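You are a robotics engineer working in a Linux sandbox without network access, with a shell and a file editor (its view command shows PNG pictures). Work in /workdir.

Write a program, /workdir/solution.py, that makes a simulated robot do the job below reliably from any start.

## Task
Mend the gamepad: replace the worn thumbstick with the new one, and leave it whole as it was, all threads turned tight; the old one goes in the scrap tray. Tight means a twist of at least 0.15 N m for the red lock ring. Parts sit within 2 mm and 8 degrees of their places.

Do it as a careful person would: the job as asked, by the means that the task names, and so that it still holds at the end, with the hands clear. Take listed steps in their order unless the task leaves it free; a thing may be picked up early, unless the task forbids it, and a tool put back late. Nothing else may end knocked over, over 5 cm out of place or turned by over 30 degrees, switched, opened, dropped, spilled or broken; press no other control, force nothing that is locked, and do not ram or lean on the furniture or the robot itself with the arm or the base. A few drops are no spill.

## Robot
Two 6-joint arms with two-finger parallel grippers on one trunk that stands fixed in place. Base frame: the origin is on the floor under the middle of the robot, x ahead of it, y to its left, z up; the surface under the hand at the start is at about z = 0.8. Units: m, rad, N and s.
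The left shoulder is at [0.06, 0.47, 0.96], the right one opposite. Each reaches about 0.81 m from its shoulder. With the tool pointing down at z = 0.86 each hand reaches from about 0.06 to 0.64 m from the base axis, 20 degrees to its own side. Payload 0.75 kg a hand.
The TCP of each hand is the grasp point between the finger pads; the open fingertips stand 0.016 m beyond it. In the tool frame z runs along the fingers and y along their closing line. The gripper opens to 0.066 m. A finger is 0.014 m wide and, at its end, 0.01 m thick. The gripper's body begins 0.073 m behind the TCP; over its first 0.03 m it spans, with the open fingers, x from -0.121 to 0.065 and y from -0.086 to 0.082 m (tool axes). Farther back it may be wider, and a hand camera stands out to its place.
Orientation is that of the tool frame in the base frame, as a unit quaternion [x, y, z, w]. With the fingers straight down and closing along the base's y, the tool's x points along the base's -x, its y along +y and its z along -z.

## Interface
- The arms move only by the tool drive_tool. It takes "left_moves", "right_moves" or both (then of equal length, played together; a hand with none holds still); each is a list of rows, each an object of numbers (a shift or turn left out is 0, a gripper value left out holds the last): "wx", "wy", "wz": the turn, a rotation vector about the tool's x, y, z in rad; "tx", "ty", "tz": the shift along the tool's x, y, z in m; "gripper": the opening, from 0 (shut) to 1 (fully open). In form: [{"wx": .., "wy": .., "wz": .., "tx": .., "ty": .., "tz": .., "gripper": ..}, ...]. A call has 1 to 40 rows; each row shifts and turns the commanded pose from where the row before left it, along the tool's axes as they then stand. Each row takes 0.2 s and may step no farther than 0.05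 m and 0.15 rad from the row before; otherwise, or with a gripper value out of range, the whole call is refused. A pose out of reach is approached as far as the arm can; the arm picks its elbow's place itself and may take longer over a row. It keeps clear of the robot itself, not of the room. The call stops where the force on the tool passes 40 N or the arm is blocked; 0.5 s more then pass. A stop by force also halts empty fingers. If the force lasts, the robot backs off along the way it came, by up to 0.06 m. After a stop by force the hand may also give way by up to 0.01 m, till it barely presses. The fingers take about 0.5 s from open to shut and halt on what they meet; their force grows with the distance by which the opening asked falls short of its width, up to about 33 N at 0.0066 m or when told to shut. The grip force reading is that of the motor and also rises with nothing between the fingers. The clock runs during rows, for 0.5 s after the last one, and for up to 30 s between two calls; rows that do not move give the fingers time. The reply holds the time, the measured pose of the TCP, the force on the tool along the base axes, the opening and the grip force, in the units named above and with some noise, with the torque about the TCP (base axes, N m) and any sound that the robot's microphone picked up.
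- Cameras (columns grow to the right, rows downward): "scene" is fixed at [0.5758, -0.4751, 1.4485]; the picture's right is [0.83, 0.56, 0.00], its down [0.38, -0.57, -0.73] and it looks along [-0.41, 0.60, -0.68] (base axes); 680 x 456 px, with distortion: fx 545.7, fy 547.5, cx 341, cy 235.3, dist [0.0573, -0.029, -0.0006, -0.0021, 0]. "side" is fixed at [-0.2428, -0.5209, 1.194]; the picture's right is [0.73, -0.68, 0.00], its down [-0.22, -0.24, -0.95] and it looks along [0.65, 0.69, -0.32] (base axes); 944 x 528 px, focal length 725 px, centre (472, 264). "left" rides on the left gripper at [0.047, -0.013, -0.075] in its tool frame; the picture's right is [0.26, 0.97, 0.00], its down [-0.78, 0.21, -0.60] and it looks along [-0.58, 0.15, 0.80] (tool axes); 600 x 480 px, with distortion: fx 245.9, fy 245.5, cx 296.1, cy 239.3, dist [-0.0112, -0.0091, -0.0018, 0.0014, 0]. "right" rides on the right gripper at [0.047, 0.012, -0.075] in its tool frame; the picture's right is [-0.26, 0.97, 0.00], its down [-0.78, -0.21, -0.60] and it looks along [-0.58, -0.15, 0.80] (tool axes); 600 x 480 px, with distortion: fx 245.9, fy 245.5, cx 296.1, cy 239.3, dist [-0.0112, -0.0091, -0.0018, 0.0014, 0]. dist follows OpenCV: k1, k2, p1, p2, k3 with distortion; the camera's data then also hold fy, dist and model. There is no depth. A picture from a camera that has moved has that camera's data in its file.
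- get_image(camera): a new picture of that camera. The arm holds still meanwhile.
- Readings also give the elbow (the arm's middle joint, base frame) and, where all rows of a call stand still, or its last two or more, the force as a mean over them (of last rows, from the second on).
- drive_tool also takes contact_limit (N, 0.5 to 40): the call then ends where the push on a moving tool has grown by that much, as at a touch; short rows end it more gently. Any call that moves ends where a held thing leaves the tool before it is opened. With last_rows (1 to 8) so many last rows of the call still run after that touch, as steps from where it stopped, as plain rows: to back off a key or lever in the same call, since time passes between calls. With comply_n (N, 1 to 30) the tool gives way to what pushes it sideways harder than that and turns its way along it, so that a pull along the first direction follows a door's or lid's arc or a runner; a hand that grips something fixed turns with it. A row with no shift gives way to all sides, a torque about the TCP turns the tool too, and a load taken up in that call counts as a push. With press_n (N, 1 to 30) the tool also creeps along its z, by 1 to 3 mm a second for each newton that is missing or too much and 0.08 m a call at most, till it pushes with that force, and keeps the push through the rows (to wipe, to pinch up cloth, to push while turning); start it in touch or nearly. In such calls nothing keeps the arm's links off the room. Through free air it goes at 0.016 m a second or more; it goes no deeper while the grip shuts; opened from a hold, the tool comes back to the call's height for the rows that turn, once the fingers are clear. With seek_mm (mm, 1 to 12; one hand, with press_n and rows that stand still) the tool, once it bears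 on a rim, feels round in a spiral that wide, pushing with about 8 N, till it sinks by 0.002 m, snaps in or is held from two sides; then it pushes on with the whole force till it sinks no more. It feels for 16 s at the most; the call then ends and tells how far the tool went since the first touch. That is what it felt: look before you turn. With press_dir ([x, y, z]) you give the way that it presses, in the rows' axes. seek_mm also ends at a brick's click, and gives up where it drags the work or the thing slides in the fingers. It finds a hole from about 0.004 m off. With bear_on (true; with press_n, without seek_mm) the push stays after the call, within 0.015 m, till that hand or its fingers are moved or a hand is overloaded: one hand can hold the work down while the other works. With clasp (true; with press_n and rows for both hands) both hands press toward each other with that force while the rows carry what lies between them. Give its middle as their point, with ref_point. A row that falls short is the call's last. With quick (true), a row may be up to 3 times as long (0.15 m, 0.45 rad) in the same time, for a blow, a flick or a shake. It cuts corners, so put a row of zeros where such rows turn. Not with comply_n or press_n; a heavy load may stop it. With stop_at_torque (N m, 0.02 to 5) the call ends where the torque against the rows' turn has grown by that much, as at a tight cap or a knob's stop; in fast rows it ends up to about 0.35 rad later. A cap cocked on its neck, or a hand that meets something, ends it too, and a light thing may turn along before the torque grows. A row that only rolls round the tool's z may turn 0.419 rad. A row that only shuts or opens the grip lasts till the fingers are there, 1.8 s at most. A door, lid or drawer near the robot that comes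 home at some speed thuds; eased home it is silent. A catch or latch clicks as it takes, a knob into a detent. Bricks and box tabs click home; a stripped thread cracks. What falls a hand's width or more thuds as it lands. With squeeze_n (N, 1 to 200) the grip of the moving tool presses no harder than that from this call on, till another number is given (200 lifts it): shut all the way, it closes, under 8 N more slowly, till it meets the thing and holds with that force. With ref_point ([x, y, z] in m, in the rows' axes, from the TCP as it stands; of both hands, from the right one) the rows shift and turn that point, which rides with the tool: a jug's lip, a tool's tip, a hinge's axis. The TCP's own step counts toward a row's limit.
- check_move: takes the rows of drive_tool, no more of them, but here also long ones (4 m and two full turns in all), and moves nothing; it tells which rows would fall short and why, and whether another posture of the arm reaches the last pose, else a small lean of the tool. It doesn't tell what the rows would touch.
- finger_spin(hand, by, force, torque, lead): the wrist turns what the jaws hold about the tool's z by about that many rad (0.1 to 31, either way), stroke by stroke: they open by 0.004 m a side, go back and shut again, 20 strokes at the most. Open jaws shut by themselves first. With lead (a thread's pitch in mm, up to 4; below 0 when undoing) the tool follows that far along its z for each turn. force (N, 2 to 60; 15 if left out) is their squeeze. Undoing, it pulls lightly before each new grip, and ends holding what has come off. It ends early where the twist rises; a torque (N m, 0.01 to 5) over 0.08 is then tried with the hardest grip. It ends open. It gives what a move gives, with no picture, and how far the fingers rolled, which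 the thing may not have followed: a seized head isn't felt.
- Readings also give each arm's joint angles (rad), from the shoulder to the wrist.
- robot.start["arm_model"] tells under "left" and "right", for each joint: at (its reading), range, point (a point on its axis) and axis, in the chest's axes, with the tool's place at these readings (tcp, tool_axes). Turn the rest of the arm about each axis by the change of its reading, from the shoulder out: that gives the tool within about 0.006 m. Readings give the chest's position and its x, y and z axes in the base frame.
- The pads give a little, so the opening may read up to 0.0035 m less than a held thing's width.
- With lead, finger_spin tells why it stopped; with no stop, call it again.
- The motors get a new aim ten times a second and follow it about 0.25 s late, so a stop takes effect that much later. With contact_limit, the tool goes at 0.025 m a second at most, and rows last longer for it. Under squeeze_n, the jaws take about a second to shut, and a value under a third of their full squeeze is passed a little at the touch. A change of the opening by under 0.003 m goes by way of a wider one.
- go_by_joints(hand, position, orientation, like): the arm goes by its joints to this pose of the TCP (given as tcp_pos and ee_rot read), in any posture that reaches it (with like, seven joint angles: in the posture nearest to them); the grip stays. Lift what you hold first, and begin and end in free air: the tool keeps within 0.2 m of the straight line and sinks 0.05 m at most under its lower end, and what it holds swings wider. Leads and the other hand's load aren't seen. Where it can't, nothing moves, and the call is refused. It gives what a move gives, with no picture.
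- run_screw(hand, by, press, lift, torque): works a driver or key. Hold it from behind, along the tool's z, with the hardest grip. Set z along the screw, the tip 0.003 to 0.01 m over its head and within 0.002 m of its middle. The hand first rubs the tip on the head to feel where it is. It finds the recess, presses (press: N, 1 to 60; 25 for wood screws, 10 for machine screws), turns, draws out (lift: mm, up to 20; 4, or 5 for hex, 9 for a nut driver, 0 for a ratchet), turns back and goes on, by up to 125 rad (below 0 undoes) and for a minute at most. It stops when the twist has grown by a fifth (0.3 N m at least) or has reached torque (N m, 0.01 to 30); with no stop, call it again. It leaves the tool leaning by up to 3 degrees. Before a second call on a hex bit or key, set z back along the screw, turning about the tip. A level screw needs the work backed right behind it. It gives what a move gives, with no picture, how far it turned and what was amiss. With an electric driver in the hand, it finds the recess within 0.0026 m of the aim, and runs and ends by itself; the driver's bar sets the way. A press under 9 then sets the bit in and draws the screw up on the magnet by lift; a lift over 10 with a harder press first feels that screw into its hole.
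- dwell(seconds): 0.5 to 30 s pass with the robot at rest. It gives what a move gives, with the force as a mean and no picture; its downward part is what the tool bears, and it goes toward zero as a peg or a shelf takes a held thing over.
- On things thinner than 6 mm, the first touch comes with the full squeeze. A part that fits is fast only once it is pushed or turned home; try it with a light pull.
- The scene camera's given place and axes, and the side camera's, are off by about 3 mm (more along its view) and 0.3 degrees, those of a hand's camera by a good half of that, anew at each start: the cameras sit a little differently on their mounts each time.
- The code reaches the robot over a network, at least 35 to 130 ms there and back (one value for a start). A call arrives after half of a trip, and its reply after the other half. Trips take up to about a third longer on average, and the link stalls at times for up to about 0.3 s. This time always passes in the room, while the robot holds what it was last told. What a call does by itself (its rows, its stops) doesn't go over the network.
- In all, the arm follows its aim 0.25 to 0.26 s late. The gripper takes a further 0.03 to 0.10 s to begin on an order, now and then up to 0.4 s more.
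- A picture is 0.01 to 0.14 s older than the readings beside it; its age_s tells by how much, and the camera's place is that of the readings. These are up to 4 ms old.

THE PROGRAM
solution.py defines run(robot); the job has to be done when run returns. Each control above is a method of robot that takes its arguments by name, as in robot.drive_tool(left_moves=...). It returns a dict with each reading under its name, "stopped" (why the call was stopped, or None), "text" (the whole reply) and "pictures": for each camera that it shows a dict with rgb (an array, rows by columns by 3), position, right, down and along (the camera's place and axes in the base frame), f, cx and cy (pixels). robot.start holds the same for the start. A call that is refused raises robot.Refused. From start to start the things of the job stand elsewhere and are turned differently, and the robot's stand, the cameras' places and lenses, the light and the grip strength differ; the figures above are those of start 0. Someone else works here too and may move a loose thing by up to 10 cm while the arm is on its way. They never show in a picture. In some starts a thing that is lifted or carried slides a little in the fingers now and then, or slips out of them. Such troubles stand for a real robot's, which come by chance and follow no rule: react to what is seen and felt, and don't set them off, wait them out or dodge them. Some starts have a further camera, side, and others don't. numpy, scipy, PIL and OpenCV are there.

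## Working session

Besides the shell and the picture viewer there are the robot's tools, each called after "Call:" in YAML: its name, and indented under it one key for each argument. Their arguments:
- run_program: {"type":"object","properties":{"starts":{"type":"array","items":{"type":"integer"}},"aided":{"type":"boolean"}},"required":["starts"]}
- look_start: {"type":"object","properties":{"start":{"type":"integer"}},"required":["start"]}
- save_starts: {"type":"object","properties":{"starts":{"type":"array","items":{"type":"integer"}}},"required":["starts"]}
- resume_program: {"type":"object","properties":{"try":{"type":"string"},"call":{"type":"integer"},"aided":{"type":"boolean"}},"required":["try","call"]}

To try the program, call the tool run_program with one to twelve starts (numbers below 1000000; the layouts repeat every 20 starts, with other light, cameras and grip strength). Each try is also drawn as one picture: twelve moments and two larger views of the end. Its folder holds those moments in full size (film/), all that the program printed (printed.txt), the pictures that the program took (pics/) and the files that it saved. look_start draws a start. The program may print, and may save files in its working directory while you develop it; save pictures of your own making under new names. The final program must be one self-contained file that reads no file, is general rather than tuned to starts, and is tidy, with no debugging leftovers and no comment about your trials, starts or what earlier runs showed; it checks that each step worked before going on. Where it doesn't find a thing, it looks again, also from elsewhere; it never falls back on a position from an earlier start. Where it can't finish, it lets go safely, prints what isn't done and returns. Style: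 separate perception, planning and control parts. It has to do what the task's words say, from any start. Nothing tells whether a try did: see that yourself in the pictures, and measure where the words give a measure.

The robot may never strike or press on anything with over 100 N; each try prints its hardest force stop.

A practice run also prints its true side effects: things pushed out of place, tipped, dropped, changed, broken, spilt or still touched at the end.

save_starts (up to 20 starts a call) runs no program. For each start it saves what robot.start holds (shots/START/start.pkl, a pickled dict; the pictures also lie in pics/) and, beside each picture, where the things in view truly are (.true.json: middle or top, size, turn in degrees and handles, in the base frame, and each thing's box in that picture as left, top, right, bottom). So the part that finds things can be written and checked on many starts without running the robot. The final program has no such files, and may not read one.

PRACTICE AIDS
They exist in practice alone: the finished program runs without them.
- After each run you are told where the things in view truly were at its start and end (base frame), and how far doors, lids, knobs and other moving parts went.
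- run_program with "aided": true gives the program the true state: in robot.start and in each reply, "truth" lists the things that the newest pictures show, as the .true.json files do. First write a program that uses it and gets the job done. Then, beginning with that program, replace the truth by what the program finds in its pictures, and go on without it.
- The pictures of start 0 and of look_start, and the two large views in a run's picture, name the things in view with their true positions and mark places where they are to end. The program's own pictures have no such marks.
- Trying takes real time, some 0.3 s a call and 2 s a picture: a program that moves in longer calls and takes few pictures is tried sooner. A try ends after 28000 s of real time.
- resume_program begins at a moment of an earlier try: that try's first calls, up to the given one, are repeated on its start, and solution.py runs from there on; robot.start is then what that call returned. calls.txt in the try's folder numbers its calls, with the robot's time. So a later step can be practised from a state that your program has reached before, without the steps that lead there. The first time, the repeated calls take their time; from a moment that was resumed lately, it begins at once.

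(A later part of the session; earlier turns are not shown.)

Call:
run_program:
  starts: [256,257,258,259,260,261,262,263,264,265,266,267]
  aided: true

```text
start 256: the program ran to its end; ended at 779 s after 582 calls; force stops 0; side effects: none; picture: runs/047_start256/film.png
truly, at the start (base frame, m): new thumbstick middle [0.361, -0.042, 0.81], turned -23.0 degrees; red lock ring middle [0.413, 0.171, 0.835], turned -90.0 degrees; black oval cover middle [0.413, 0.145, 0.837], turned -90.0 degrees; worn thumbstick middle [0.413, 0.171, 0.836], turned -90.0 degrees; pad scrap top [0.382, -0.105, 0.804], turned -89.0 degrees; scrap tray middle [0.382, -0.105, 0.811], turned -89.0 degrees; spare part block middle [0.391, -0.003, 0.806], turned -111.0 degrees; repair card middle [0.499, -0.065, 0.85], turned -89.0 degrees; white trackball middle [0.541, 0.245, 0.818], turned -119.0 degrees; blue parts tray middle [0.541, 0.245, 0.808], turned -119.0 degrees; kitchen scale tare button middle [0.614, 0.385, 0.819], slid to -0.0 (shut 0.0, open 0.002); white gamepad middle [0.417, 0.145, 0.826], turned -90.0 degrees; steel parts dish middle [0.65, -0.08, 0.821], turned -90.0 degrees; kitchen scale middle [0.7, 0.44, 0.809], turned -90.0 degrees; grey resin ball cup middle [0.72, 0.27, 0.806], turned -90.0 degrees; sprung contact middle [0.769, 0.195, 0.824], slid to -0.0 (shut 0.0, open 0.005)
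truly, at the end (base frame, m): new thumbstick middle [0.412, 0.172, 0.836], turned 90.0 degrees; red lock ring middle [0.412, 0.172, 0.835], turned 129.0 degrees; black oval cover middle [0.412, 0.146, 0.837], turned -89.0 degrees; worn thumbstick middle [0.382, -0.103, 0.824], turned -90.0 degrees; pad scrap top [0.383, -0.106, 0.804], turned -89.0 degrees; white gamepad middle [0.416, 0.146, 0.826], turned -89.0 degrees; scrap tray middle [0.383, -0.106, 0.811], turned -89.0 degrees; white trackball middle [0.541, 0.245, 0.818], turned -119.0 degrees; blue parts tray middle [0.541, 0.245, 0.808], turned -119.0 degrees; kitchen scale tare button middle [0.614, 0.385, 0.819], slid to -0.0 (shut 0.0, open 0.002)
truly, parts that move: kitchen scale tare button slides from 0 (shut) to 2 (open) mm: -0 at the start, -0 to -0 on the way, -0 at the end; sprung contact slides from 0 (shut) to 5 (open) mm: -0 at the start, -0 to -0 on the way, -0 at the end; cell tester key slides from 0 (shut) to 2 (open) mm: -0 at the start, -0 to -0 on the way, -0 at the end; top drawer slides from 0 (shut) to 315 (open) mm: 0 at the start, 0 to 0 on the way, 0 at the end; curing time dial turns from 0 (shut) to 180 (open) degrees: 0 at the start, 0 to 0 on the way, 0 at the end
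plug in new stick: no hand can take the new thumbstick to its place
The gamepad is mended.
calls 582 pics 93 real 1441 cpu 78 sim 779.2

start 257: the program ran to its end; ended at 836 s after 649 calls; force stops 0; side effects: none; picture: runs/047_start257/film.png
truly, at the start (base frame, m): new thumbstick middle [0.415, -0.062, 0.82], turned 47.0 degrees; red lock ring middle [0.313, 0.021, 0.835], turned -90.0 degrees; black oval cover middle [0.313, -0.005, 0.837], turned -90.0 degrees; worn thumbstick middle [0.313, 0.021, 0.836], turned -90.0 degrees; pad scrap top [0.282, -0.253, 0.804], turned -90.0 degrees; white gamepad middle [0.317, -0.005, 0.826], turned -90.0 degrees; white trackball middle [0.353, 0.219, 0.818], turned -110.0 degrees; blue parts tray middle [0.353, 0.219, 0.808], turned -110.0 degrees; repair card middle [0.404, -0.214, 0.85], turned -93.0 degrees; spare part block middle [0.275, -0.157, 0.806], turned -90.0 degrees; scrap tray middle [0.282, -0.253, 0.811], turned -90.0 degrees; kitchen scale tare button middle [0.514, 0.235, 0.819], slid to -0.0 (shut 0.0, open 0.002); grey resin ball cup middle [0.62, 0.12, 0.806], turned -90.0 degrees; steel parts dish middle [0.55, -0.23, 0.821], turned -90.0 degrees; cell tester key middle [0.638, -0.008, 0.818], slid to -0.0 (shut 0.0, open 0.002); sprung contact middle [0.669, 0.045, 0.824], slid to -0.0 (shut 0.0, open 0.005)
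truly, at the end (base frame, m): new thumbstick middle [0.321, 0.023, 0.843], turned 68.0 degrees; red lock ring middle [0.321, 0.023, 0.842], turned 100.0 degrees; black oval cover middle [0.312, -0.002, 0.844], turned -110.0 degrees; worn thumbstick middle [0.282, -0.237, 0.814], turned 83.0 degrees; pad scrap top [0.282, -0.253, 0.804], turned -90.0 degrees; scrap tray middle [0.282, -0.253, 0.811], turned -90.0 degrees; white trackball middle [0.353, 0.219, 0.818], turned -110.0 degrees; repair card middle [0.404, -0.214, 0.85], turned -93.0 degrees; blue parts tray middle [0.353, 0.219, 0.808], turned -110.0 degrees; spare part block middle [0.275, -0.157, 0.806], turned -90.0 degrees; right rear paddle middle [0.525, 0.497, 0.83], slid to -0.0 (shut 0.0, open 0.001); gamepad back shell middle [0.525, 0.537, 0.821], turned -90.0 degrees; kitchen scale tare button middle [0.514, 0.235, 0.819], slid to -0.0 (shut 0.0, open 0.002); left rear paddle middle [0.525, 0.577, 0.83], slid to -0.0 (shut 0.0, open 0.001); steel parts dish middle [0.55, -0.23, 0.821], turned -90.0 degrees; kitchen scale middle [0.6, 0.29, 0.809], turned -90.0 degrees
truly, parts that move: kitchen scale tare button slides from 0 (shut) to 2 (open) mm: -0 at the start, -0 to -0 on the way, -0 at the end; cell tester key slides from 0 (shut) to 2 (open) mm: -0 at the start, -0 to -0 on the way, -0 at the end; sprung contact slides from 0 (shut) to 5 (open) mm: -0 at the start, -0 to -0 on the way, -0 at the end; right rear paddle slides from 0 (shut) to 1 (open) mm: -0 at the start, -0 to -0 on the way, -0 at the end; left rear paddle slides from 0 (shut) to 1 (open) mm: -0 at the start, -0 to -0 on the way, -0 at the end
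The gamepad is mended.
calls 649 pics 94 real 1509 cpu 85 sim 836.3

start 258: the program ran to its end; ended at 742 s after 555 calls; force stops 0; side effects: none; picture: runs/047_start258/film.png
truly, at the start (base frame, m): new thumbstick middle [0.284, -0.041, 0.82], turned -73.0 degrees; red lock ring middle [0.363, 0.071, 0.835], turned -90.0 degrees; black oval cover middle [0.363, 0.045, 0.837], turned -90.0 degrees; worn thumbstick middle [0.363, 0.071, 0.836], turned -90.0 degrees; pad scrap top [0.332, -0.203, 0.804], turned -90.0 degrees; repair card middle [0.445, -0.176, 0.85], turned -90.0 degrees; scrap tray middle [0.332, -0.203, 0.811], turned -90.0 degrees; white gamepad middle [0.367, 0.045, 0.826], turned -90.0 degrees; spare part block middle [0.325, -0.107, 0.806], turned -90.0 degrees; white trackball middle [0.457, 0.212, 0.818], turned -94.0 degrees; blue parts tray middle [0.457, 0.212, 0.808], turned -94.0 degrees; steel parts dish middle [0.6, -0.18, 0.821], turned -90.0 degrees; kitchen scale tare button middle [0.564, 0.285, 0.819], slid to -0.0 (shut 0.0, open 0.002); white battery cell middle [0.679, -0.05, 0.807], turned -90.0 degrees; grey resin ball cup middle [0.67, 0.17, 0.806], turned -90.0 degrees; cell tester key middle [0.688, 0.042, 0.818], slid to -0.0 (shut 0.0, open 0.002)
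truly, at the end (base frame, m): new thumbstick middle [0.362, 0.072, 0.836], turned -89.0 degrees; red lock ring middle [0.362, 0.072, 0.835], turned 126.0 degrees; black oval cover middle [0.363, 0.046, 0.837], turned -89.0 degrees; worn thumbstick middle [0.32, -0.186, 0.814], turned 147.0 degrees; pad scrap top [0.332, -0.203, 0.804], turned -90.0 degrees; scrap tray middle [0.332, -0.203, 0.811], turned -90.0 degrees; white trackball middle [0.457, 0.212, 0.818], turned -94.0 degrees; repair card middle [0.445, -0.176, 0.85], turned -90.0 degrees; blue parts tray middle [0.457, 0.212, 0.808], turned -94.0 degrees; spare part block middle [0.325, -0.107, 0.806], turned -90.0 degrees; kitchen scale tare button middle [0.564, 0.285, 0.819], slid to -0.0 (shut 0.0, open 0.002); gamepad back shell middle [0.575, 0.587, 0.821], turned -90.0 degrees
truly, parts that move: kitchen scale tare button slides from 0 (shut) to 2 (open) mm: -0 at the start, -0 to -0 on the way, -0 at the end; cell tester key slides from 0 (shut) to 2 (open) mm: -0 at the start, -0 to -0 on the way, -0 at the end; sprung contact slides from 0 (shut) to 5 (open) mm: -0 at the start, -0 to -0 on the way, -0 at the end; top drawer slides from 0 (shut) to 315 (open) mm: 0 at the start, 0 to 0 on the way, 0 at the end; second drawer slides from 0 (shut) to 315 (open) mm: 0 at the start, 0 to 0 on the way, 0 at the end
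The gamepad is mended.
calls 555 pics 86 real 1458 cpu 81 sim 741.9

start 259: the program ran to its end; ended at 833 s after 623 calls; force stops 0; side effects: none; picture: runs/047_start259/film.png
truly, at the start (base frame, m): new thumbstick middle [0.271, -0.006, 0.816], turned -167.0 degrees; red lock ring middle [0.313, 0.121, 0.835], turned -90.0 degrees; black oval cover middle [0.313, 0.095, 0.837], turned -90.0 degrees; worn thumbstick middle [0.313, 0.121, 0.836], turned -90.0 degrees; pad scrap top [0.282, -0.153, 0.804], turned -90.0 degrees; repair card middle [0.404, -0.127, 0.85], turned -93.0 degrees; white trackball middle [0.444, 0.209, 0.818], turned -96.0 degrees; scrap tray middle [0.282, -0.153, 0.811], turned -90.0 degrees; spare part block middle [0.261, -0.048, 0.806], turned -95.0 degrees; blue parts tray middle [0.444, 0.209, 0.808], turned -96.0 degrees; white gamepad middle [0.317, 0.095, 0.826], turned -90.0 degrees; kitchen scale tare button middle [0.514, 0.335, 0.819], slid to -0.0 (shut 0.0, open 0.002); steel parts dish middle [0.55, -0.13, 0.821], turned -90.0 degrees; grey resin ball cup middle [0.62, 0.22, 0.806], turned -90.0 degrees; kitchen scale middle [0.6, 0.39, 0.809], turned -90.0 degrees; white battery cell middle [0.629, 0.0, 0.807], turned -90.0 degrees
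truly, at the end (base frame, m): new thumbstick middle [0.313, 0.12, 0.836], turned 86.0 degrees; red lock ring middle [0.313, 0.12, 0.835], turned -161.0 degrees; black oval cover middle [0.313, 0.095, 0.837], turned -91.0 degrees; worn thumbstick middle [0.267, -0.137, 0.814], turned 127.0 degrees; pad scrap top [0.282, -0.152, 0.804], turned -90.0 degrees; white trackball middle [0.444, 0.209, 0.818], turned -96.0 degrees; scrap tray middle [0.282, -0.152, 0.811], turned -90.0 degrees; kitchen scale tare button middle [0.514, 0.335, 0.819], slid to -0.0 (shut 0.0, open 0.002); blue parts tray middle [0.444, 0.209, 0.808], turned -96.0 degrees; white gamepad middle [0.317, 0.094, 0.826], turned -91.0 degrees; repair card middle [0.404, -0.127, 0.85], turned -93.0 degrees; kitchen scale middle [0.6, 0.39, 0.809], turned -90.0 degrees; spare part block middle [0.261, -0.05, 0.806], turned -95.0 degrees; gamepad back shell middle [0.525, 0.637, 0.821], turned -90.0 degrees
truly, parts that move: kitchen scale tare button slides from 0 (shut) to 2 (open) mm: -0 at the start, -0 to -0 on the way, -0 at the end; cell tester key slides from 0 (shut) to 2 (open) mm: -0 at the start, -0 to -0 on the way, -0 at the end; sprung contact slides from 0 (shut) to 5 (open) mm: -0 at the start, -0 to -0 on the way, -0 at the end
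plug in new stick: something is in the way of the fingers at the new thumbstick
The gamepad is mended.
calls 623 pics 96 real 1484 cpu 78 sim 832.9

start 260: the program ran to its end; ended at 821 s after 665 calls; force stops 0; side effects: none; picture: runs/047_start260/film.png
truly, at the start (base frame, m): new thumbstick middle [0.384, 0.216, 0.82], turned 3.0 degrees; red lock ring middle [0.363, 0.121, 0.835], turned -90.0 degrees; black oval cover middle [0.363, 0.095, 0.837], turned -90.0 degrees; worn thumbstick middle [0.363, 0.121, 0.836], turned -90.0 degrees; pad scrap top [0.332, -0.153, 0.804], turned -90.0 degrees; spare part block middle [0.325, -0.057, 0.806], turned -90.0 degrees; repair card middle [0.444, -0.117, 0.85], turned -97.0 degrees; scrap tray middle [0.332, -0.153, 0.811], turned -90.0 degrees; white gamepad middle [0.367, 0.095, 0.826], turned -90.0 degrees; white trackball middle [0.47, 0.285, 0.818], turned -114.0 degrees; blue parts tray middle [0.47, 0.285, 0.808], turned -114.0 degrees; steel parts dish middle [0.6, -0.13, 0.821], turned -90.0 degrees; kitchen scale tare button middle [0.564, 0.335, 0.819], slid to -0.0 (shut 0.0, open 0.002); white battery cell middle [0.679, 0.0, 0.807], turned -90.0 degrees; kitchen scale middle [0.65, 0.39, 0.809], turned -90.0 degrees; purple battery cell middle [0.709, 0.0, 0.807], turned -90.0 degrees
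truly, at the end (base frame, m): new thumbstick middle [0.363, 0.122, 0.836], turned -90.0 degrees; red lock ring middle [0.363, 0.121, 0.835], turned -177.0 degrees; black oval cover middle [0.363, 0.095, 0.837], turned -92.0 degrees; worn thumbstick middle [0.322, -0.145, 0.814], turned 141.0 degrees; pad scrap top [0.332, -0.152, 0.804], turned -90.0 degrees; white trackball middle [0.47, 0.285, 0.818], turned -114.0 degrees; scrap tray middle [0.332, -0.152, 0.811], turned -90.0 degrees; blue parts tray middle [0.47, 0.285, 0.808], turned -114.0 degrees; kitchen scale tare button middle [0.564, 0.335, 0.819], slid to -0.0 (shut 0.0, open 0.002); repair card middle [0.444, -0.117, 0.85], turned -97.0 degrees; white gamepad middle [0.367, 0.095, 0.826], turned -91.0 degrees; spare part block middle [0.325, -0.057, 0.806], turned -90.0 degrees
truly, parts that move: kitchen scale tare button slides from 0 (shut) to 2 (open) mm: -0 at the start, -0 to -0 on the way, -0 at the end; cell tester key slides from 0 (shut) to 2 (open) mm: -0 at the start, -0 to -0 on the way, -0 at the end; sprung contact slides from 0 (shut) to 5 (open) mm: -0 at the start, -0 to -0 on the way, -0 at the end; top drawer slides from 0 (shut) to 315 (open) mm: 0 at the start, 0 to 0 on the way, 0 at the end
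The gamepad is mended.
calls 665 pics 103 real 1590 cpu 75 sim 820.6

start 261: the program ran to its end; ended at 817 s after 654 calls; force stops 0; side effects: none; picture: runs/047_start261/film.png
truly, at the start (base frame, m): new thumbstick middle [0.22, -0.003, 0.82], turned -125.0 degrees; red lock ring middle [0.313, 0.121, 0.835], turned -90.0 degrees; black oval cover middle [0.313, 0.095, 0.837], turned -90.0 degrees; worn thumbstick middle [0.313, 0.121, 0.836], turned -90.0 degrees; pad scrap top [0.282, -0.153, 0.804], turned -90.0 degrees; repair card middle [0.404, -0.109, 0.85], turned -84.0 degrees; spare part block middle [0.275, -0.057, 0.806], turned -90.0 degrees; scrap tray middle [0.282, -0.153, 0.811], turned -90.0 degrees; white gamepad middle [0.317, 0.095, 0.826], turned -90.0 degrees; steel parts dish middle [0.55, -0.13, 0.821], turned -90.0 degrees; white trackball middle [0.333, 0.306, 0.818], turned -95.0 degrees; blue parts tray middle [0.333, 0.306, 0.808], turned -95.0 degrees; white battery cell middle [0.629, 0.0, 0.807], turned -90.0 degrees; purple battery cell middle [0.659, 0.0, 0.807], turned -90.0 degrees; cell tester key middle [0.638, 0.092, 0.818], slid to -0.0 (shut 0.0, open 0.002); green battery cell middle [0.689, 0.0, 0.807], turned -90.0 degrees
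truly, at the end (base frame, m): new thumbstick middle [0.312, 0.122, 0.836], turned 91.0 degrees; red lock ring middle [0.312, 0.122, 0.835], turned 159.0 degrees; black oval cover middle [0.312, 0.096, 0.837], turned -90.0 degrees; worn thumbstick middle [0.273, -0.139, 0.814], turned 121.0 degrees; pad scrap top [0.282, -0.153, 0.804], turned -90.0 degrees; blue parts tray middle [0.333, 0.306, 0.808], turned -95.0 degrees; scrap tray middle [0.282, -0.153, 0.811], turned -90.0 degrees; white gamepad middle [0.316, 0.096, 0.826], turned -90.0 degrees; repair card middle [0.404, -0.109, 0.85], turned -84.0 degrees; right rear paddle middle [0.525, 0.596, 0.83], slid to -0.0 (shut 0.0, open 0.001); spare part block middle [0.275, -0.057, 0.806], turned -90.0 degrees; kitchen scale middle [0.6, 0.39, 0.809], turned -90.0 degrees; gamepad back shell middle [0.525, 0.637, 0.821], turned -90.0 degrees
truly, parts that move: cell tester key slides from 0 (shut) to 2 (open) mm: -0 at the start, -0 to -0 on the way, -0 at the end; kitchen scale tare button slides from 0 (shut) to 2 (open) mm: -0 at the start, -0 to -0 on the way, -0 at the end; right rear paddle slides from 0 (shut) to 1 (open) mm: -0 at the start, -0 to -0 on the way, -0 at the end; sprung contact slides from 0 (shut) to 5 (open) mm: -0 at the start, -0 to -0 on the way, -0 at the end
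plug in new stick: the new thumbstick did not stay on its seat
The gamepad is mended.
calls 654 pics 100 real 1514 cpu 72 sim 817.4

start 262: the program ran to its end; ended at 906 s after 645 calls; force stops 0; side effects: none; picture: runs/047_start262/film.png
truly, at the start (base frame, m): new thumbstick middle [0.326, -0.065, 0.81], turned 124.0 degrees; red lock ring middle [0.313, 0.121, 0.835], turned -90.0 degrees; black oval cover middle [0.313, 0.095, 0.837], turned -90.0 degrees; worn thumbstick middle [0.313, 0.121, 0.836], turned -90.0 degrees; pad scrap top [0.282, -0.153, 0.804], turned -90.0 degrees; white gamepad middle [0.317, 0.095, 0.826], turned -90.0 degrees; repair card middle [0.396, -0.115, 0.85], turned -92.0 degrees; spare part block middle [0.275, -0.057, 0.806], turned -90.0 degrees; scrap tray middle [0.282, -0.153, 0.811], turned -90.0 degrees; white trackball middle [0.346, 0.311, 0.818], turned -64.0 degrees; blue parts tray middle [0.346, 0.311, 0.808], turned -64.0 degrees; kitchen scale tare button middle [0.514, 0.335, 0.819], slid to -0.0 (shut 0.0, open 0.002); steel parts dish middle [0.55, -0.13, 0.821], turned -90.0 degrees; grey resin ball cup middle [0.62, 0.22, 0.806], turned -90.0 degrees; cell tester key middle [0.638, 0.092, 0.818], slid to -0.0 (shut 0.0, open 0.002); sprung contact middle [0.669, 0.145, 0.824], slid to -0.0 (shut 0.0, open 0.005)
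truly, at the end (base frame, m): new thumbstick middle [0.313, 0.121, 0.836], turned 87.0 degrees; red lock ring middle [0.313, 0.121, 0.835], turned -114.0 degrees; black oval cover middle [0.312, 0.095, 0.837], turned -92.0 degrees; worn thumbstick middle [0.27, -0.139, 0.814], turned 127.0 degrees; pad scrap top [0.283, -0.152, 0.804], turned -90.0 degrees; white trackball middle [0.346, 0.311, 0.818], turned -64.0 degrees; blue parts tray middle [0.346, 0.311, 0.808], turned -64.0 degrees; scrap tray middle [0.283, -0.152, 0.811], turned -90.0 degrees; kitchen scale tare button middle [0.514, 0.335, 0.819], slid to -0.0 (shut 0.0, open 0.002); repair card middle [0.396, -0.115, 0.85], turned -92.0 degrees; white gamepad middle [0.316, 0.095, 0.826], turned -92.0 degrees; spare part block middle [0.275, -0.057, 0.806], turned -90.0 degrees; kitchen scale middle [0.6, 0.39, 0.809], turned -90.0 degrees; gamepad back shell middle [0.525, 0.637, 0.821], turned -90.0 degrees
truly, parts that move: kitchen scale tare button slides from 0 (shut) to 2 (open) mm: -0 at the start, -0 to -0 on the way, -0 at the end; cell tester key slides from 0 (shut) to 2 (open) mm: -0 at the start, -0 to -0 on the way, -0 at the end; sprung contact slides from 0 (shut) to 5 (open) mm: -0 at the start, -0 to -0 on the way, -0 at the end
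plug in new stick: no hand can take the new thumbstick to its place
press cover on: the cover is not seen where it was
The gamepad is mended.
calls 645 pics 97 real 1586 cpu 77 sim 905.4

start 263: the program ran to its end; ended at 760 s after 634 calls; force stops 0; side effects: none; picture: runs/047_start263/film.png
truly, at the start (base frame, m): new thumbstick middle [0.387, 0.081, 0.82], turned 93.0 degrees; red lock ring middle [0.413, 0.221, 0.835], turned -90.0 degrees; black oval cover middle [0.413, 0.195, 0.837], turned -90.0 degrees; worn thumbstick middle [0.413, 0.221, 0.836], turned -90.0 degrees; pad scrap top [0.382, -0.053, 0.804], turned -90.0 degrees; spare part block middle [0.375, 0.043, 0.806], turned -90.0 degrees; scrap tray middle [0.382, -0.053, 0.811], turned -90.0 degrees; repair card middle [0.499, -0.013, 0.85], turned -92.0 degrees; white gamepad middle [0.417, 0.195, 0.826], turned -90.0 degrees; white trackball middle [0.52, 0.374, 0.818], turned -118.0 degrees; blue parts tray middle [0.52, 0.374, 0.808], turned -118.0 degrees; kitchen scale tare button middle [0.614, 0.435, 0.819], slid to -0.0 (shut 0.0, open 0.002); steel parts dish middle [0.65, -0.03, 0.821], turned -90.0 degrees; grey resin ball cup middle [0.72, 0.32, 0.806], turned -90.0 degrees; kitchen scale middle [0.7, 0.49, 0.809], turned -90.0 degrees
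truly, at the end (base frame, m): new thumbstick middle [0.412, 0.222, 0.836], turned 92.0 degrees; red lock ring middle [0.412, 0.221, 0.835], turned 152.0 degrees; black oval cover middle [0.412, 0.195, 0.837], turned -88.0 degrees; worn thumbstick middle [0.378, -0.065, 0.814], turned 100.0 degrees; pad scrap top [0.382, -0.054, 0.804], turned -90.0 degrees; white gamepad middle [0.416, 0.195, 0.826], turned -89.0 degrees; white trackball middle [0.52, 0.374, 0.818], turned -118.0 degrees; blue parts tray middle [0.52, 0.374, 0.808], turned -118.0 degrees; kitchen scale tare button middle [0.614, 0.435, 0.819], slid to -0.0 (shut 0.0, open 0.002); scrap tray middle [0.382, -0.054, 0.811], turned -90.0 degrees
truly, parts that move: kitchen scale tare button slides from 0 (shut) to 2 (open) mm: -0 at the start, -0 to -0 on the way, -0 at the end; cell tester key slides from 0 (shut) to 2 (open) mm: -0 at the start, -0 to -0 on the way, -0 at the end; sprung contact slides from 0 (shut) to 5 (open) mm: -0 at the start, -0 to -0 on the way, -0 at the end
The gamepad is mended.
calls 634 pics 94 real 1364 cpu 54 sim 759.6

start 264: the program ran to its end; ended at 836 s after 651 calls; force stops 0; side effects: none; picture: runs/047_start264/film.png
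truly, at the start (base frame, m): new thumbstick middle [0.342, -0.071, 0.82], turned -45.0 degrees; red lock ring middle [0.413, 0.071, 0.835], turned -90.0 degrees; black oval cover middle [0.413, 0.045, 0.837], turned -90.0 degrees; worn thumbstick middle [0.413, 0.071, 0.836], turned -90.0 degrees; pad scrap top [0.382, -0.203, 0.804], turned -90.0 degrees; spare part block middle [0.375, -0.107, 0.806], turned -90.0 degrees; scrap tray middle [0.382, -0.203, 0.811], turned -90.0 degrees; repair card middle [0.504, -0.16, 0.85], turned -90.0 degrees; white gamepad middle [0.417, 0.045, 0.826], turned -90.0 degrees; white trackball middle [0.497, 0.199, 0.818], turned -89.0 degrees; blue parts tray middle [0.497, 0.199, 0.808], turned -89.0 degrees; steel parts dish middle [0.65, -0.18, 0.821], turned -90.0 degrees; kitchen scale tare button middle [0.614, 0.285, 0.819], slid to -0.0 (shut 0.0, open 0.002)
truly, at the end (base frame, m): new thumbstick middle [0.414, 0.071, 0.836], turned -91.0 degrees; red lock ring middle [0.414, 0.071, 0.835], turned 123.0 degrees; black oval cover middle [0.413, 0.045, 0.837], turned -92.0 degrees; worn thumbstick middle [0.369, -0.191, 0.814], turned 119.0 degrees; pad scrap top [0.382, -0.203, 0.804], turned -90.0 degrees; scrap tray middle [0.382, -0.203, 0.811], turned -90.0 degrees; white trackball middle [0.497, 0.199, 0.818], turned -89.0 degrees; spare part block middle [0.375, -0.107, 0.806], turned -90.0 degrees; blue parts tray middle [0.497, 0.199, 0.808], turned -89.0 degrees; repair card middle [0.504, -0.16, 0.85], turned -90.0 degrees
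truly, parts that move: kitchen scale tare button slides from 0 (shut) to 2 (open) mm: -0 at the start, -0 to -0 on the way, -0 at the end; cell tester key slides from 0 (shut) to 2 (open) mm: -0 at the start, -0 to -0 on the way, -0 at the end; sprung contact slides from 0 (shut) to 5 (open) mm: -0 at the start, -0 to -0 on the way, -0 at the end; top drawer slides from 0 (shut) to 315 (open) mm: 0 at the start, 0 to 0 on the way, 0 at the end
The gamepad is mended.
calls 651 pics 93 real 1479 cpu 73 sim 836.5

start 265: the program ran to its end; ended at 805 s after 627 calls; force stops 0; side effects: none; picture: runs/047_start265/film.png
truly, at the start (base frame, m): new thumbstick middle [0.237, 0.001, 0.82], turned -165.0 degrees; red lock ring middle [0.313, 0.071, 0.835], turned -90.0 degrees; black oval cover middle [0.313, 0.045, 0.837], turned -90.0 degrees; worn thumbstick middle [0.313, 0.071, 0.836], turned -90.0 degrees; pad scrap top [0.282, -0.203, 0.804], turned -90.0 degrees; repair card middle [0.402, -0.165, 0.85], turned -83.0 degrees; spare part block middle [0.275, -0.107, 0.806], turned -90.0 degrees; scrap tray middle [0.282, -0.203, 0.811], turned -90.0 degrees; white gamepad middle [0.317, 0.045, 0.826], turned -90.0 degrees; steel parts dish middle [0.55, -0.18, 0.821], turned -90.0 degrees; white trackball middle [0.437, 0.144, 0.818], turned -102.0 degrees; blue parts tray middle [0.437, 0.144, 0.808], turned -102.0 degrees; white battery cell middle [0.629, -0.05, 0.807], turned -90.0 degrees; purple battery cell middle [0.659, -0.05, 0.807], turned -90.0 degrees; kitchen scale tare button middle [0.514, 0.285, 0.819], slid to -0.0 (shut 0.0, open 0.002); cell tester key middle [0.638, 0.042, 0.818], slid to -0.0 (shut 0.0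, open 0.002)
truly, at the end (base frame, m): new thumbstick middle [0.313, 0.072, 0.836], turned 91.0 degrees; red lock ring middle [0.313, 0.072, 0.835], turned 131.0 degrees; black oval cover middle [0.312, 0.046, 0.837], turned -90.0 degrees; worn thumbstick middle [0.27, -0.19, 0.814], turned 129.0 degrees; pad scrap top [0.282, -0.202, 0.804], turned -90.0 degrees; scrap tray middle [0.282, -0.202, 0.811], turned -90.0 degrees; repair card middle [0.402, -0.165, 0.85], turned -83.0 degrees; kitchen scale tare button middle [0.514, 0.285, 0.819], slid to -0.0 (shut 0.0, open 0.002); spare part block middle [0.275, -0.107, 0.806], turned -90.0 degrees; right rear paddle middle [0.525, 0.547, 0.83], slid to -0.0 (shut 0.0, open 0.001); white trackball middle [0.437, 0.144, 0.818], turned -102.0 degrees; blue parts tray middle [0.437, 0.144, 0.808], turned -102.0 degrees; gamepad back shell middle [0.525, 0.587, 0.821], turned -90.0 degrees; white gamepad middle [0.316, 0.046, 0.826], turned -91.0 degrees; left rear paddle middle [0.525, 0.627, 0.83], slid to -0.0 (shut 0.0, open 0.001); kitchen scale middle [0.6, 0.34, 0.809], turned -90.0 degrees
truly, parts that move: kitchen scale tare button slides from 0 (shut) to 2 (open) mm: -0 at the start, -0 to -0 on the way, -0 at the end; cell tester key slides from 0 (shut) to 2 (open) mm: -0 at the start, -0 to -0 on the way, -0 at the end; right rear paddle slides from 0 (shut) to 1 (open) mm: -0 at the start, -0 to -0 on the way, -0 at the end; left rear paddle slides from 0 (shut) to 1 (open) mm: -0 at the start, -0 to -0 on the way, -0 at the end; sprung contact slides from 0 (shut) to 5 (open) mm: -0 at the start, -0 to -0 on the way, -0 at the end; top drawer slides from 0 (shut) to 315 (open) mm: 0 at the start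, 0 to 0 on the way, 0 at the end
The gamepad is mended.
calls 627 pics 93 real 1471 cpu 83 sim 805.1

start 266: the program ran to its end; ended at 827 s after 574 calls; force stops 0; side effects: none; picture: runs/047_start266/film.png
truly, at the start (base frame, m): new thumbstick middle [0.279, 0.014, 0.82], turned -87.0 degrees; red lock ring middle [0.363, 0.021, 0.835], turned -90.0 degrees; black oval cover middle [0.363, -0.005, 0.837], turned -90.0 degrees; worn thumbstick middle [0.363, 0.021, 0.836], turned -90.0 degrees; pad scrap top [0.332, -0.253, 0.804], turned -90.0 degrees; repair card middle [0.453, -0.21, 0.85], turned -87.0 degrees; scrap tray middle [0.332, -0.253, 0.811], turned -90.0 degrees; spare part block middle [0.325, -0.157, 0.806], turned -90.0 degrees; white gamepad middle [0.367, -0.005, 0.826], turned -90.0 degrees; white trackball middle [0.404, 0.183, 0.818], turned -71.0 degrees; blue parts tray middle [0.404, 0.183, 0.808], turned -71.0 degrees; steel parts dish middle [0.6, -0.23, 0.821], turned -90.0 degrees; kitchen scale tare button middle [0.564, 0.235, 0.819], slid to -0.0 (shut 0.0, open 0.002); white battery cell middle [0.679, -0.1, 0.807], turned -90.0 degrees; purple battery cell middle [0.709, -0.1, 0.807], turned -90.0 degrees
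truly, at the end (base frame, m): new thumbstick middle [0.363, 0.022, 0.836], turned -89.0 degrees; red lock ring middle [0.363, 0.022, 0.835], turned -93.0 degrees; black oval cover middle [0.363, -0.004, 0.837], turned -90.0 degrees; worn thumbstick middle [0.333, -0.238, 0.814], turned 98.0 degrees; pad scrap top [0.332, -0.253, 0.804], turned -90.0 degrees; scrap tray middle [0.332, -0.253, 0.811], turned -90.0 degrees; spare part block middle [0.325, -0.157, 0.806], turned -90.0 degrees; repair card middle [0.453, -0.21, 0.85], turned -87.0 degrees; white trackball middle [0.404, 0.183, 0.818], turned -71.0 degrees; blue parts tray middle [0.404, 0.183, 0.808], turned -71.0 degrees; gamepad back shell middle [0.575, 0.537, 0.821], turned -90.0 degrees; kitchen scale tare button middle [0.564, 0.235, 0.819], slid to -0.0 (shut 0.0, open 0.002); left rear paddle middle [0.575, 0.577, 0.83], slid to -0.0 (shut 0.0, open 0.001)
truly, parts that move: kitchen scale tare button slides from 0 (shut) to 2 (open) mm: -0 at the start, -0 to -0 on the way, -0 at the end; left rear paddle slides from 0 (shut) to 1 (open) mm: -0 at the start, -0 to -0 on the way, -0 at the end; cell tester key slides from 0 (shut) to 2 (open) mm: -0 at the start, -0 to -0 on the way, -0 at the end; sprung contact slides from 0 (shut) to 5 (open) mm: -0 at the start, -0 to -0 on the way, -0 at the end; top drawer slides from 0 (shut) to 315 (open) mm: 0 at the start, 0 to 0 on the way, 0 at the end
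The gamepad is mended.
calls 574 pics 85 real 1556 cpu 82 sim 827.2

start 267: the program ran to its end; ended at 167 s after 57 calls; force stops 0; side effects: none; picture: runs/047_start267/film.png
truly, at the start (base frame, m): new thumbstick middle [0.233, 0.085, 0.82], turned 49.0 degrees; red lock ring middle [0.313, 0.171, 0.835], turned -90.0 degrees; black oval cover middle [0.313, 0.145, 0.837], turned -90.0 degrees; worn thumbstick middle [0.313, 0.171, 0.836], turned -90.0 degrees; pad scrap top [0.282, -0.103, 0.804], turned -90.0 degrees; repair card middle [0.387, -0.072, 0.85], turned -90.0 degrees; spare part block middle [0.275, -0.007, 0.806], turned -90.0 degrees; scrap tray middle [0.282, -0.103, 0.811], turned -90.0 degrees; white gamepad middle [0.317, 0.145, 0.826], turned -90.0 degrees; white trackball middle [0.43, 0.261, 0.818], turned -87.0 degrees; blue parts tray middle [0.43, 0.261, 0.808], turned -87.0 degrees; kitchen scale tare button middle [0.514, 0.385, 0.819], slid to -0.0 (shut 0.0, open 0.002); steel parts dish middle [0.55, -0.08, 0.821], turned -90.0 degrees; grey resin ball cup middle [0.62, 0.27, 0.806], turned -90.0 degrees; white battery cell middle [0.629, 0.05, 0.807], turned -90.0 degrees; kitchen scale middle [0.6, 0.44, 0.809], turned -90.0 degrees
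truly, at the end (base frame, m): new thumbstick middle [0.233, 0.085, 0.82], turned 49.0 degrees; red lock ring middle [0.313, 0.171, 0.835], turned -90.0 degrees; black oval cover middle [0.313, 0.145, 0.837], turned -90.0 degrees; worn thumbstick middle [0.313, 0.171, 0.836], turned -90.0 degrees; pad scrap top [0.282, -0.103, 0.804], turned -90.0 degrees; white trackball middle [0.43, 0.261, 0.818], turned -87.0 degrees; blue parts tray middle [0.43, 0.261, 0.808], turned -87.0 degrees; white gamepad middle [0.317, 0.145, 0.826], turned -90.0 degrees; kitchen scale tare button middle [0.514, 0.385, 0.819], slid to -0.0 (shut 0.0, open 0.002); scrap tray middle [0.282, -0.103, 0.811], turned -90.0 degrees; repair card middle [0.387, -0.072, 0.85], turned -90.0 degrees; kitchen scale middle [0.6, 0.44, 0.809], turned -90.0 degrees
truly, parts that move: kitchen scale tare button slides from 0 (shut) to 2 (open) mm: -0 at the start, -0 to -0 on the way, -0 at the end; cell tester key slides from 0 (shut) to 2 (open) mm: -0 at the start, -0 to -0 on the way, -0 at the end; sprung contact slides from 0 (shut) to 5 (open) mm: -0 at the start, -0 to -0 on the way, -0 at the end
remove cover: no hand can take the cover to its place
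remove cover: no hand can take the cover to its place
remove cover: no hand can take the cover to its place
remove cover: no hand can take the cover to its place
remove cover: no hand can take the cover to its place
remove cover: no hand can take the cover to its place
remove cover: no hand can take the cover to its place
remove cover: no hand can take the cover to its place
remove cover: no hand can take the cover to its place
Not done: remove cover, remove ring, scrap worn stick, plug in new stick, screw ring tight, press cover on.
calls 57 pics 16 real 284 cpu 67 sim 166.7
```

```bash
cd /workdir; grep -v ' pic \|^[0-9]*    [lr] ' runs/047_start267/trace.txt | head -30 | cut -c1-140; echo; grep -n "fit gamepad" runs/047_start257/trace.txt | awk '{print $1,$4,$6,$7,$8,$9,$10,$11}' | sed 's/^[0-9]*://' | tr '\n' ';' | cut -c1-3000; grep "=====" runs/047_start257/trace.txt | tr '\n' ' '
```

```text
0 ===== look_round
1 in step left [  0.  -15.   -7.    0.    2.5   0. ] [  0.  -15.1  -6.9   0.2   0.2   0. ]
3 in step right [ -0.4 -15.2  17.2   1.9 -13.6  -1.8] [  0.2 -14.2  -6.8  -3.9  -0.8  -0.8]
5 right pad 0.84 [ -1.9   7.5   5.1  31.2  32.8 -38.2]
7 right pad 0.84 [ 2.6  0.  -0.1  5.4 -4.1 -3.3]
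9 right pad 0.91 [ 2.8  0.1 -1.3 -5.7 -9.6 -5.6]
11 right pad 0.84 [ 0.7 -0.7  0.2  3.3 -4.5  0.2]
14 left pad 0.88 [ 2.4 10.3 -4.3 26.6 -9.7  7.8]
16 left pad 0.89 [-3.  -0.3 -1.2  1.4  5.8 -2.9]
18 left pad 0.81 [ 0.6 -0.1  1.4 -4.  -5.6 -1.5]
20 left pad 0.89 [ 0.1  0.6 -0.5 -1.2 -2.8 -1.6]
20 find repair card 0.64 0.35 [  76.6 -193.1    0.3] h0.2 s0.1 237
20 find repair card 0.56 0.18 [  45.2 -178.4   -0. ] h53.3 s0.0 246
20 find repair card 0.42 0.12 [ 229.3 -194.4   -0. ] h-146.7 s0.0 258
20 find repair card 0.50 0.11 [11.8 53.3  0. ] h175.1 s0.1 655
20 find repair card 0.48 0.05 [45.2 54.7  0. ] h27.3 s0.0 734
20 find repair card 0.48 0.09 [31.  24.5 -0.2] h-93.5 s0.0 675
20 find repair card 0.44 0.09 [33.3 62.2 -0. ] h87.7 s0.0 765
20 find repair card 0.41 0.07 [13.5 54.7 -0. ] h139.4 s0.0 739
20 find repair card 0.43 0.09 [37.8 27.5 -0.1] h-78.2 s0.0 587
20 find repair card 0.48 0.09 [53.5 53.1 -0.2] h6.7 s0.0 746
20 find repair card 0.44 0.09 [217.3 241.8  -0. ] h-76.0 s0.0 223
20 find scrap tray 0.71 0.66 [ -33.3 -246.    -0.1] h0.1 s0.0 302
20 find new thumbstick 0.66 0.73 [-79.2 -59.   -1.7] h49.6 s0.7 265
20 find block 0.53 0.79 [ -37.9 -151.5    0.2] h0.0 s0.0 291
20 find repair card 0.67 0.34 [  76.7 -192.6    0.2] h0.1 s0.1 239
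20 find repair card 0.59 0.17 [  38.6 -175.3    0. ] h49.4 s0.0 210
20 find repair card 0.54 0.16 [  33.6 -168.9   -0. ] h147.9 s0.0 199
20 find repair card 0.51 0.21 [  70.1 -213.5   -0.1] h-18.4 s0.0 200
20 find repair card 0.43 0.16 [   9.6 -197.8    0. ] h160.5 s0.0 220

23 0.82 [ 0.8 -0.6 -1.2] h-0.4 s0.3;36 0.91 [ 0.5 0.7 -0.2] h0.4 s0.4;39 0.89 [0.8 0.5 0.1] h0.3 s0.6 [;52 0.76 [ 0.7 -0. -0.1] h0.3 s0.5;79 0.84 [ 0.9 -0.1 -0.1] h0.2 s0.5;109 0.85 [ 0.6 -0.7 0.2] h0.4 s0.3;111 0.86 [ 0.7 -0.6 0.1] h0.5 s0.3;127 0.82 [1. 0.1 0.1] h2.1 s0.4 [;135 0.82 [0.5 0.1 0.1] h1.8 s0.5 [-0.5;144 0.84 [0.5 0.2 0. ] h1.9 s0.4;154 0.80 [1. 0. 0.2] h2.1 s0.4 [;163 0.83 [0.4 0.1 0.1] h2.2 s0.4 [-0.5;171 0.83 [ 0.4 -0.1 0.2] h1.8 s0.4;180 0.83 [0.7 0.1 0.2] h2.0 s0.4 [;189 0.83 [ 1.2 -0.2 0.1] h1.6 s0.4;200 0.84 [ 1.2 -0.2 0.1] h1.4 s0.4;206 0.92 [ 1.3 -0.4 1.2] h0.2 s1.5;216 0.95 [ 1.3 -0.8 -0.2] h0.0 s0.5;248 0.91 [ 0.7 -1.9 0.8] h-0.4 s0.4;265 0.76 [-0.7 -0.2 -2.3] h-0.9 s0.3 [-1.5;268 0.71 [-0.7 -0.1 -2.3] h-1.0 s0.3 [-0.;282 0.54 [-0.9 -0.8 -1.4] h-1.0 s1.8 [-0.2;284 0.69 [ 0.1 -0.3 -3.2] h-0.5 s0.3;338 0.96 [-0.3 -0.3 -3.2] h-0.8 s0.3 [-0.4;344 0.91 [-0.4 -0.1 -3.2] h-0.8 s0.3 [-0.1;352 0.92 [-0.3 0.1 -3.1] h-0.8 s0.3 [;363 0.89 [-0.3 -0.4 -3.2] h-0.4 s0.3 [-0.;367 0.89 [-0.4 -0.4 -3.2] h-0.4 s0.4 [-0.1;371 0.91 [0.4 0.3 0.2] h-0.3 s0.3 [;384 0.89 [0.4 0.3 0.2] h-0.3 s0.4 [;386 0.91 [0.2 0.2 0.1] h-0.2 s0.3 [-0.2;404 0.90 [0.2 1.1 0.2] h-0.0 s0.3 [0.;421 0.90 [ 0.8 -0.8 0.2] h-0.8 s0.4;425 0.88 [ 1. -1.1 0.1] h-0.7 s0.3;427 0.89 [ 0.9 -1. 0.1] h-0.7 s0.3;442 0.87 [2.2 0.1 4.7] h-0.6 s2.6 [;446 0.87 [2.1 0.3 9.1] h-2.0 s3.2 [;448 0.89 [ 2.4 0.2 13.5] h-4.5 s3.9;454 0.87 [ 2.4 0.4 18.4] h-7.3 s4.6;460 0.86 [ 2.4 0.1 23.7] h-10.0 s5.3;464 0.87 [ 2. 0.6 18.1] h-10.1 s5.3;468 0.88 [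 2.6 -3. 6.9] h-8.0 s9.3;471 0.91 [ 2.7 -2.7 6.7] h-7.9 s9.8;473 0.91 [ 3. -2.7 6.5] h-7.8 s10.1;488 0.88 [ 3. -3.3 6.5] h-8.5 s10.1;497 0.84 [ 2.7 -3.4 6.5] h-9.0 s10.1;508 0.87 [ 2.8 -3.4 6.4] h-9.8 s10.2;517 0.87 [ 2.8 -3.8 6.4] h-11.2 s10.2;525 0.84 [ 2.8 -4. 6.7] h-12.6 s10.3;534 0.83 [ 3.4 -3.7 6.7] h-14.4 s10.5;542 0.88 [ 3.4 -3.1 7.2] h-15.2 s9.8;550 0.90 [ 4.9 -2.4 7.5] h-19.0 s10.2;565 0.93 [ 6.4 -0.9 7.6] h-20.4 s10.4;585 0.89 [ 5.9 -0.7 7.7] h-20.4 s9.9;593 0.88 [ 6. -0.6 7.8] h-20.3 s9.6;599 0.84 [ 6.1 -0.8 8. ] h-20.3;613 0.86 [ 5.1 -0.4 7.7] h-20.1 s9.8;617 0.81 [ 4.9 -0.7 7.6] h-20.1 s9.7;623 0.78 [4.9 1. 8. ] h-20.1 s8.6;627 0.85 [5.3 0.5 7.6] h-20.3 s9.9 [;630 0.76 [5.2 0.4 7.9] h-20.4 s9.9 [-0.1;648 0.79 [5.1 1.1 7.7] h-19.9 s9.8 [-0.3;
0 ===== look_round 20 ===== remove_cover 106 ===== remove_ring 245 ===== scrap_worn_stick 313 ===== plug_in_new_stick 404 ===== screw_ring_tight 566 ===== press_cover_on 648 ===== end 
```

```bash
cd /workdir; ls; ls runs | tail -15; wc -l src/*.py; md5sum solution.py dev/final_046.py
```

```text
dev
pics
runs
shots
solution.py
src
src_040
src_041
src_042
src_044
src_045
src_046
src_047
src_bak1
src_bak2
src_bak3
src_bak4
src_bak5
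src_pre45
start0
046_start253
046_start254
046_start255
047_start256
047_start257
047_start258
047_start259
047_start260
047_start261
047_start262
047_start263
047_start264
047_start265
047_start266
047_start267
   116 src/a_geometry.py
   214 src/b_shapes.py
   330 src/c_perception.py
   276 src/d_planning.py
   397 src/e_control.py
   212 src/f_bench.py
   393 src/g_skills.py
   159 src/h_job.py
  2097 total
9d3b557eb0f695b6d84158430d8d3c8a  solution.py
bb22e615f384e36d68ee511d2409352e  dev/final_046.py
```

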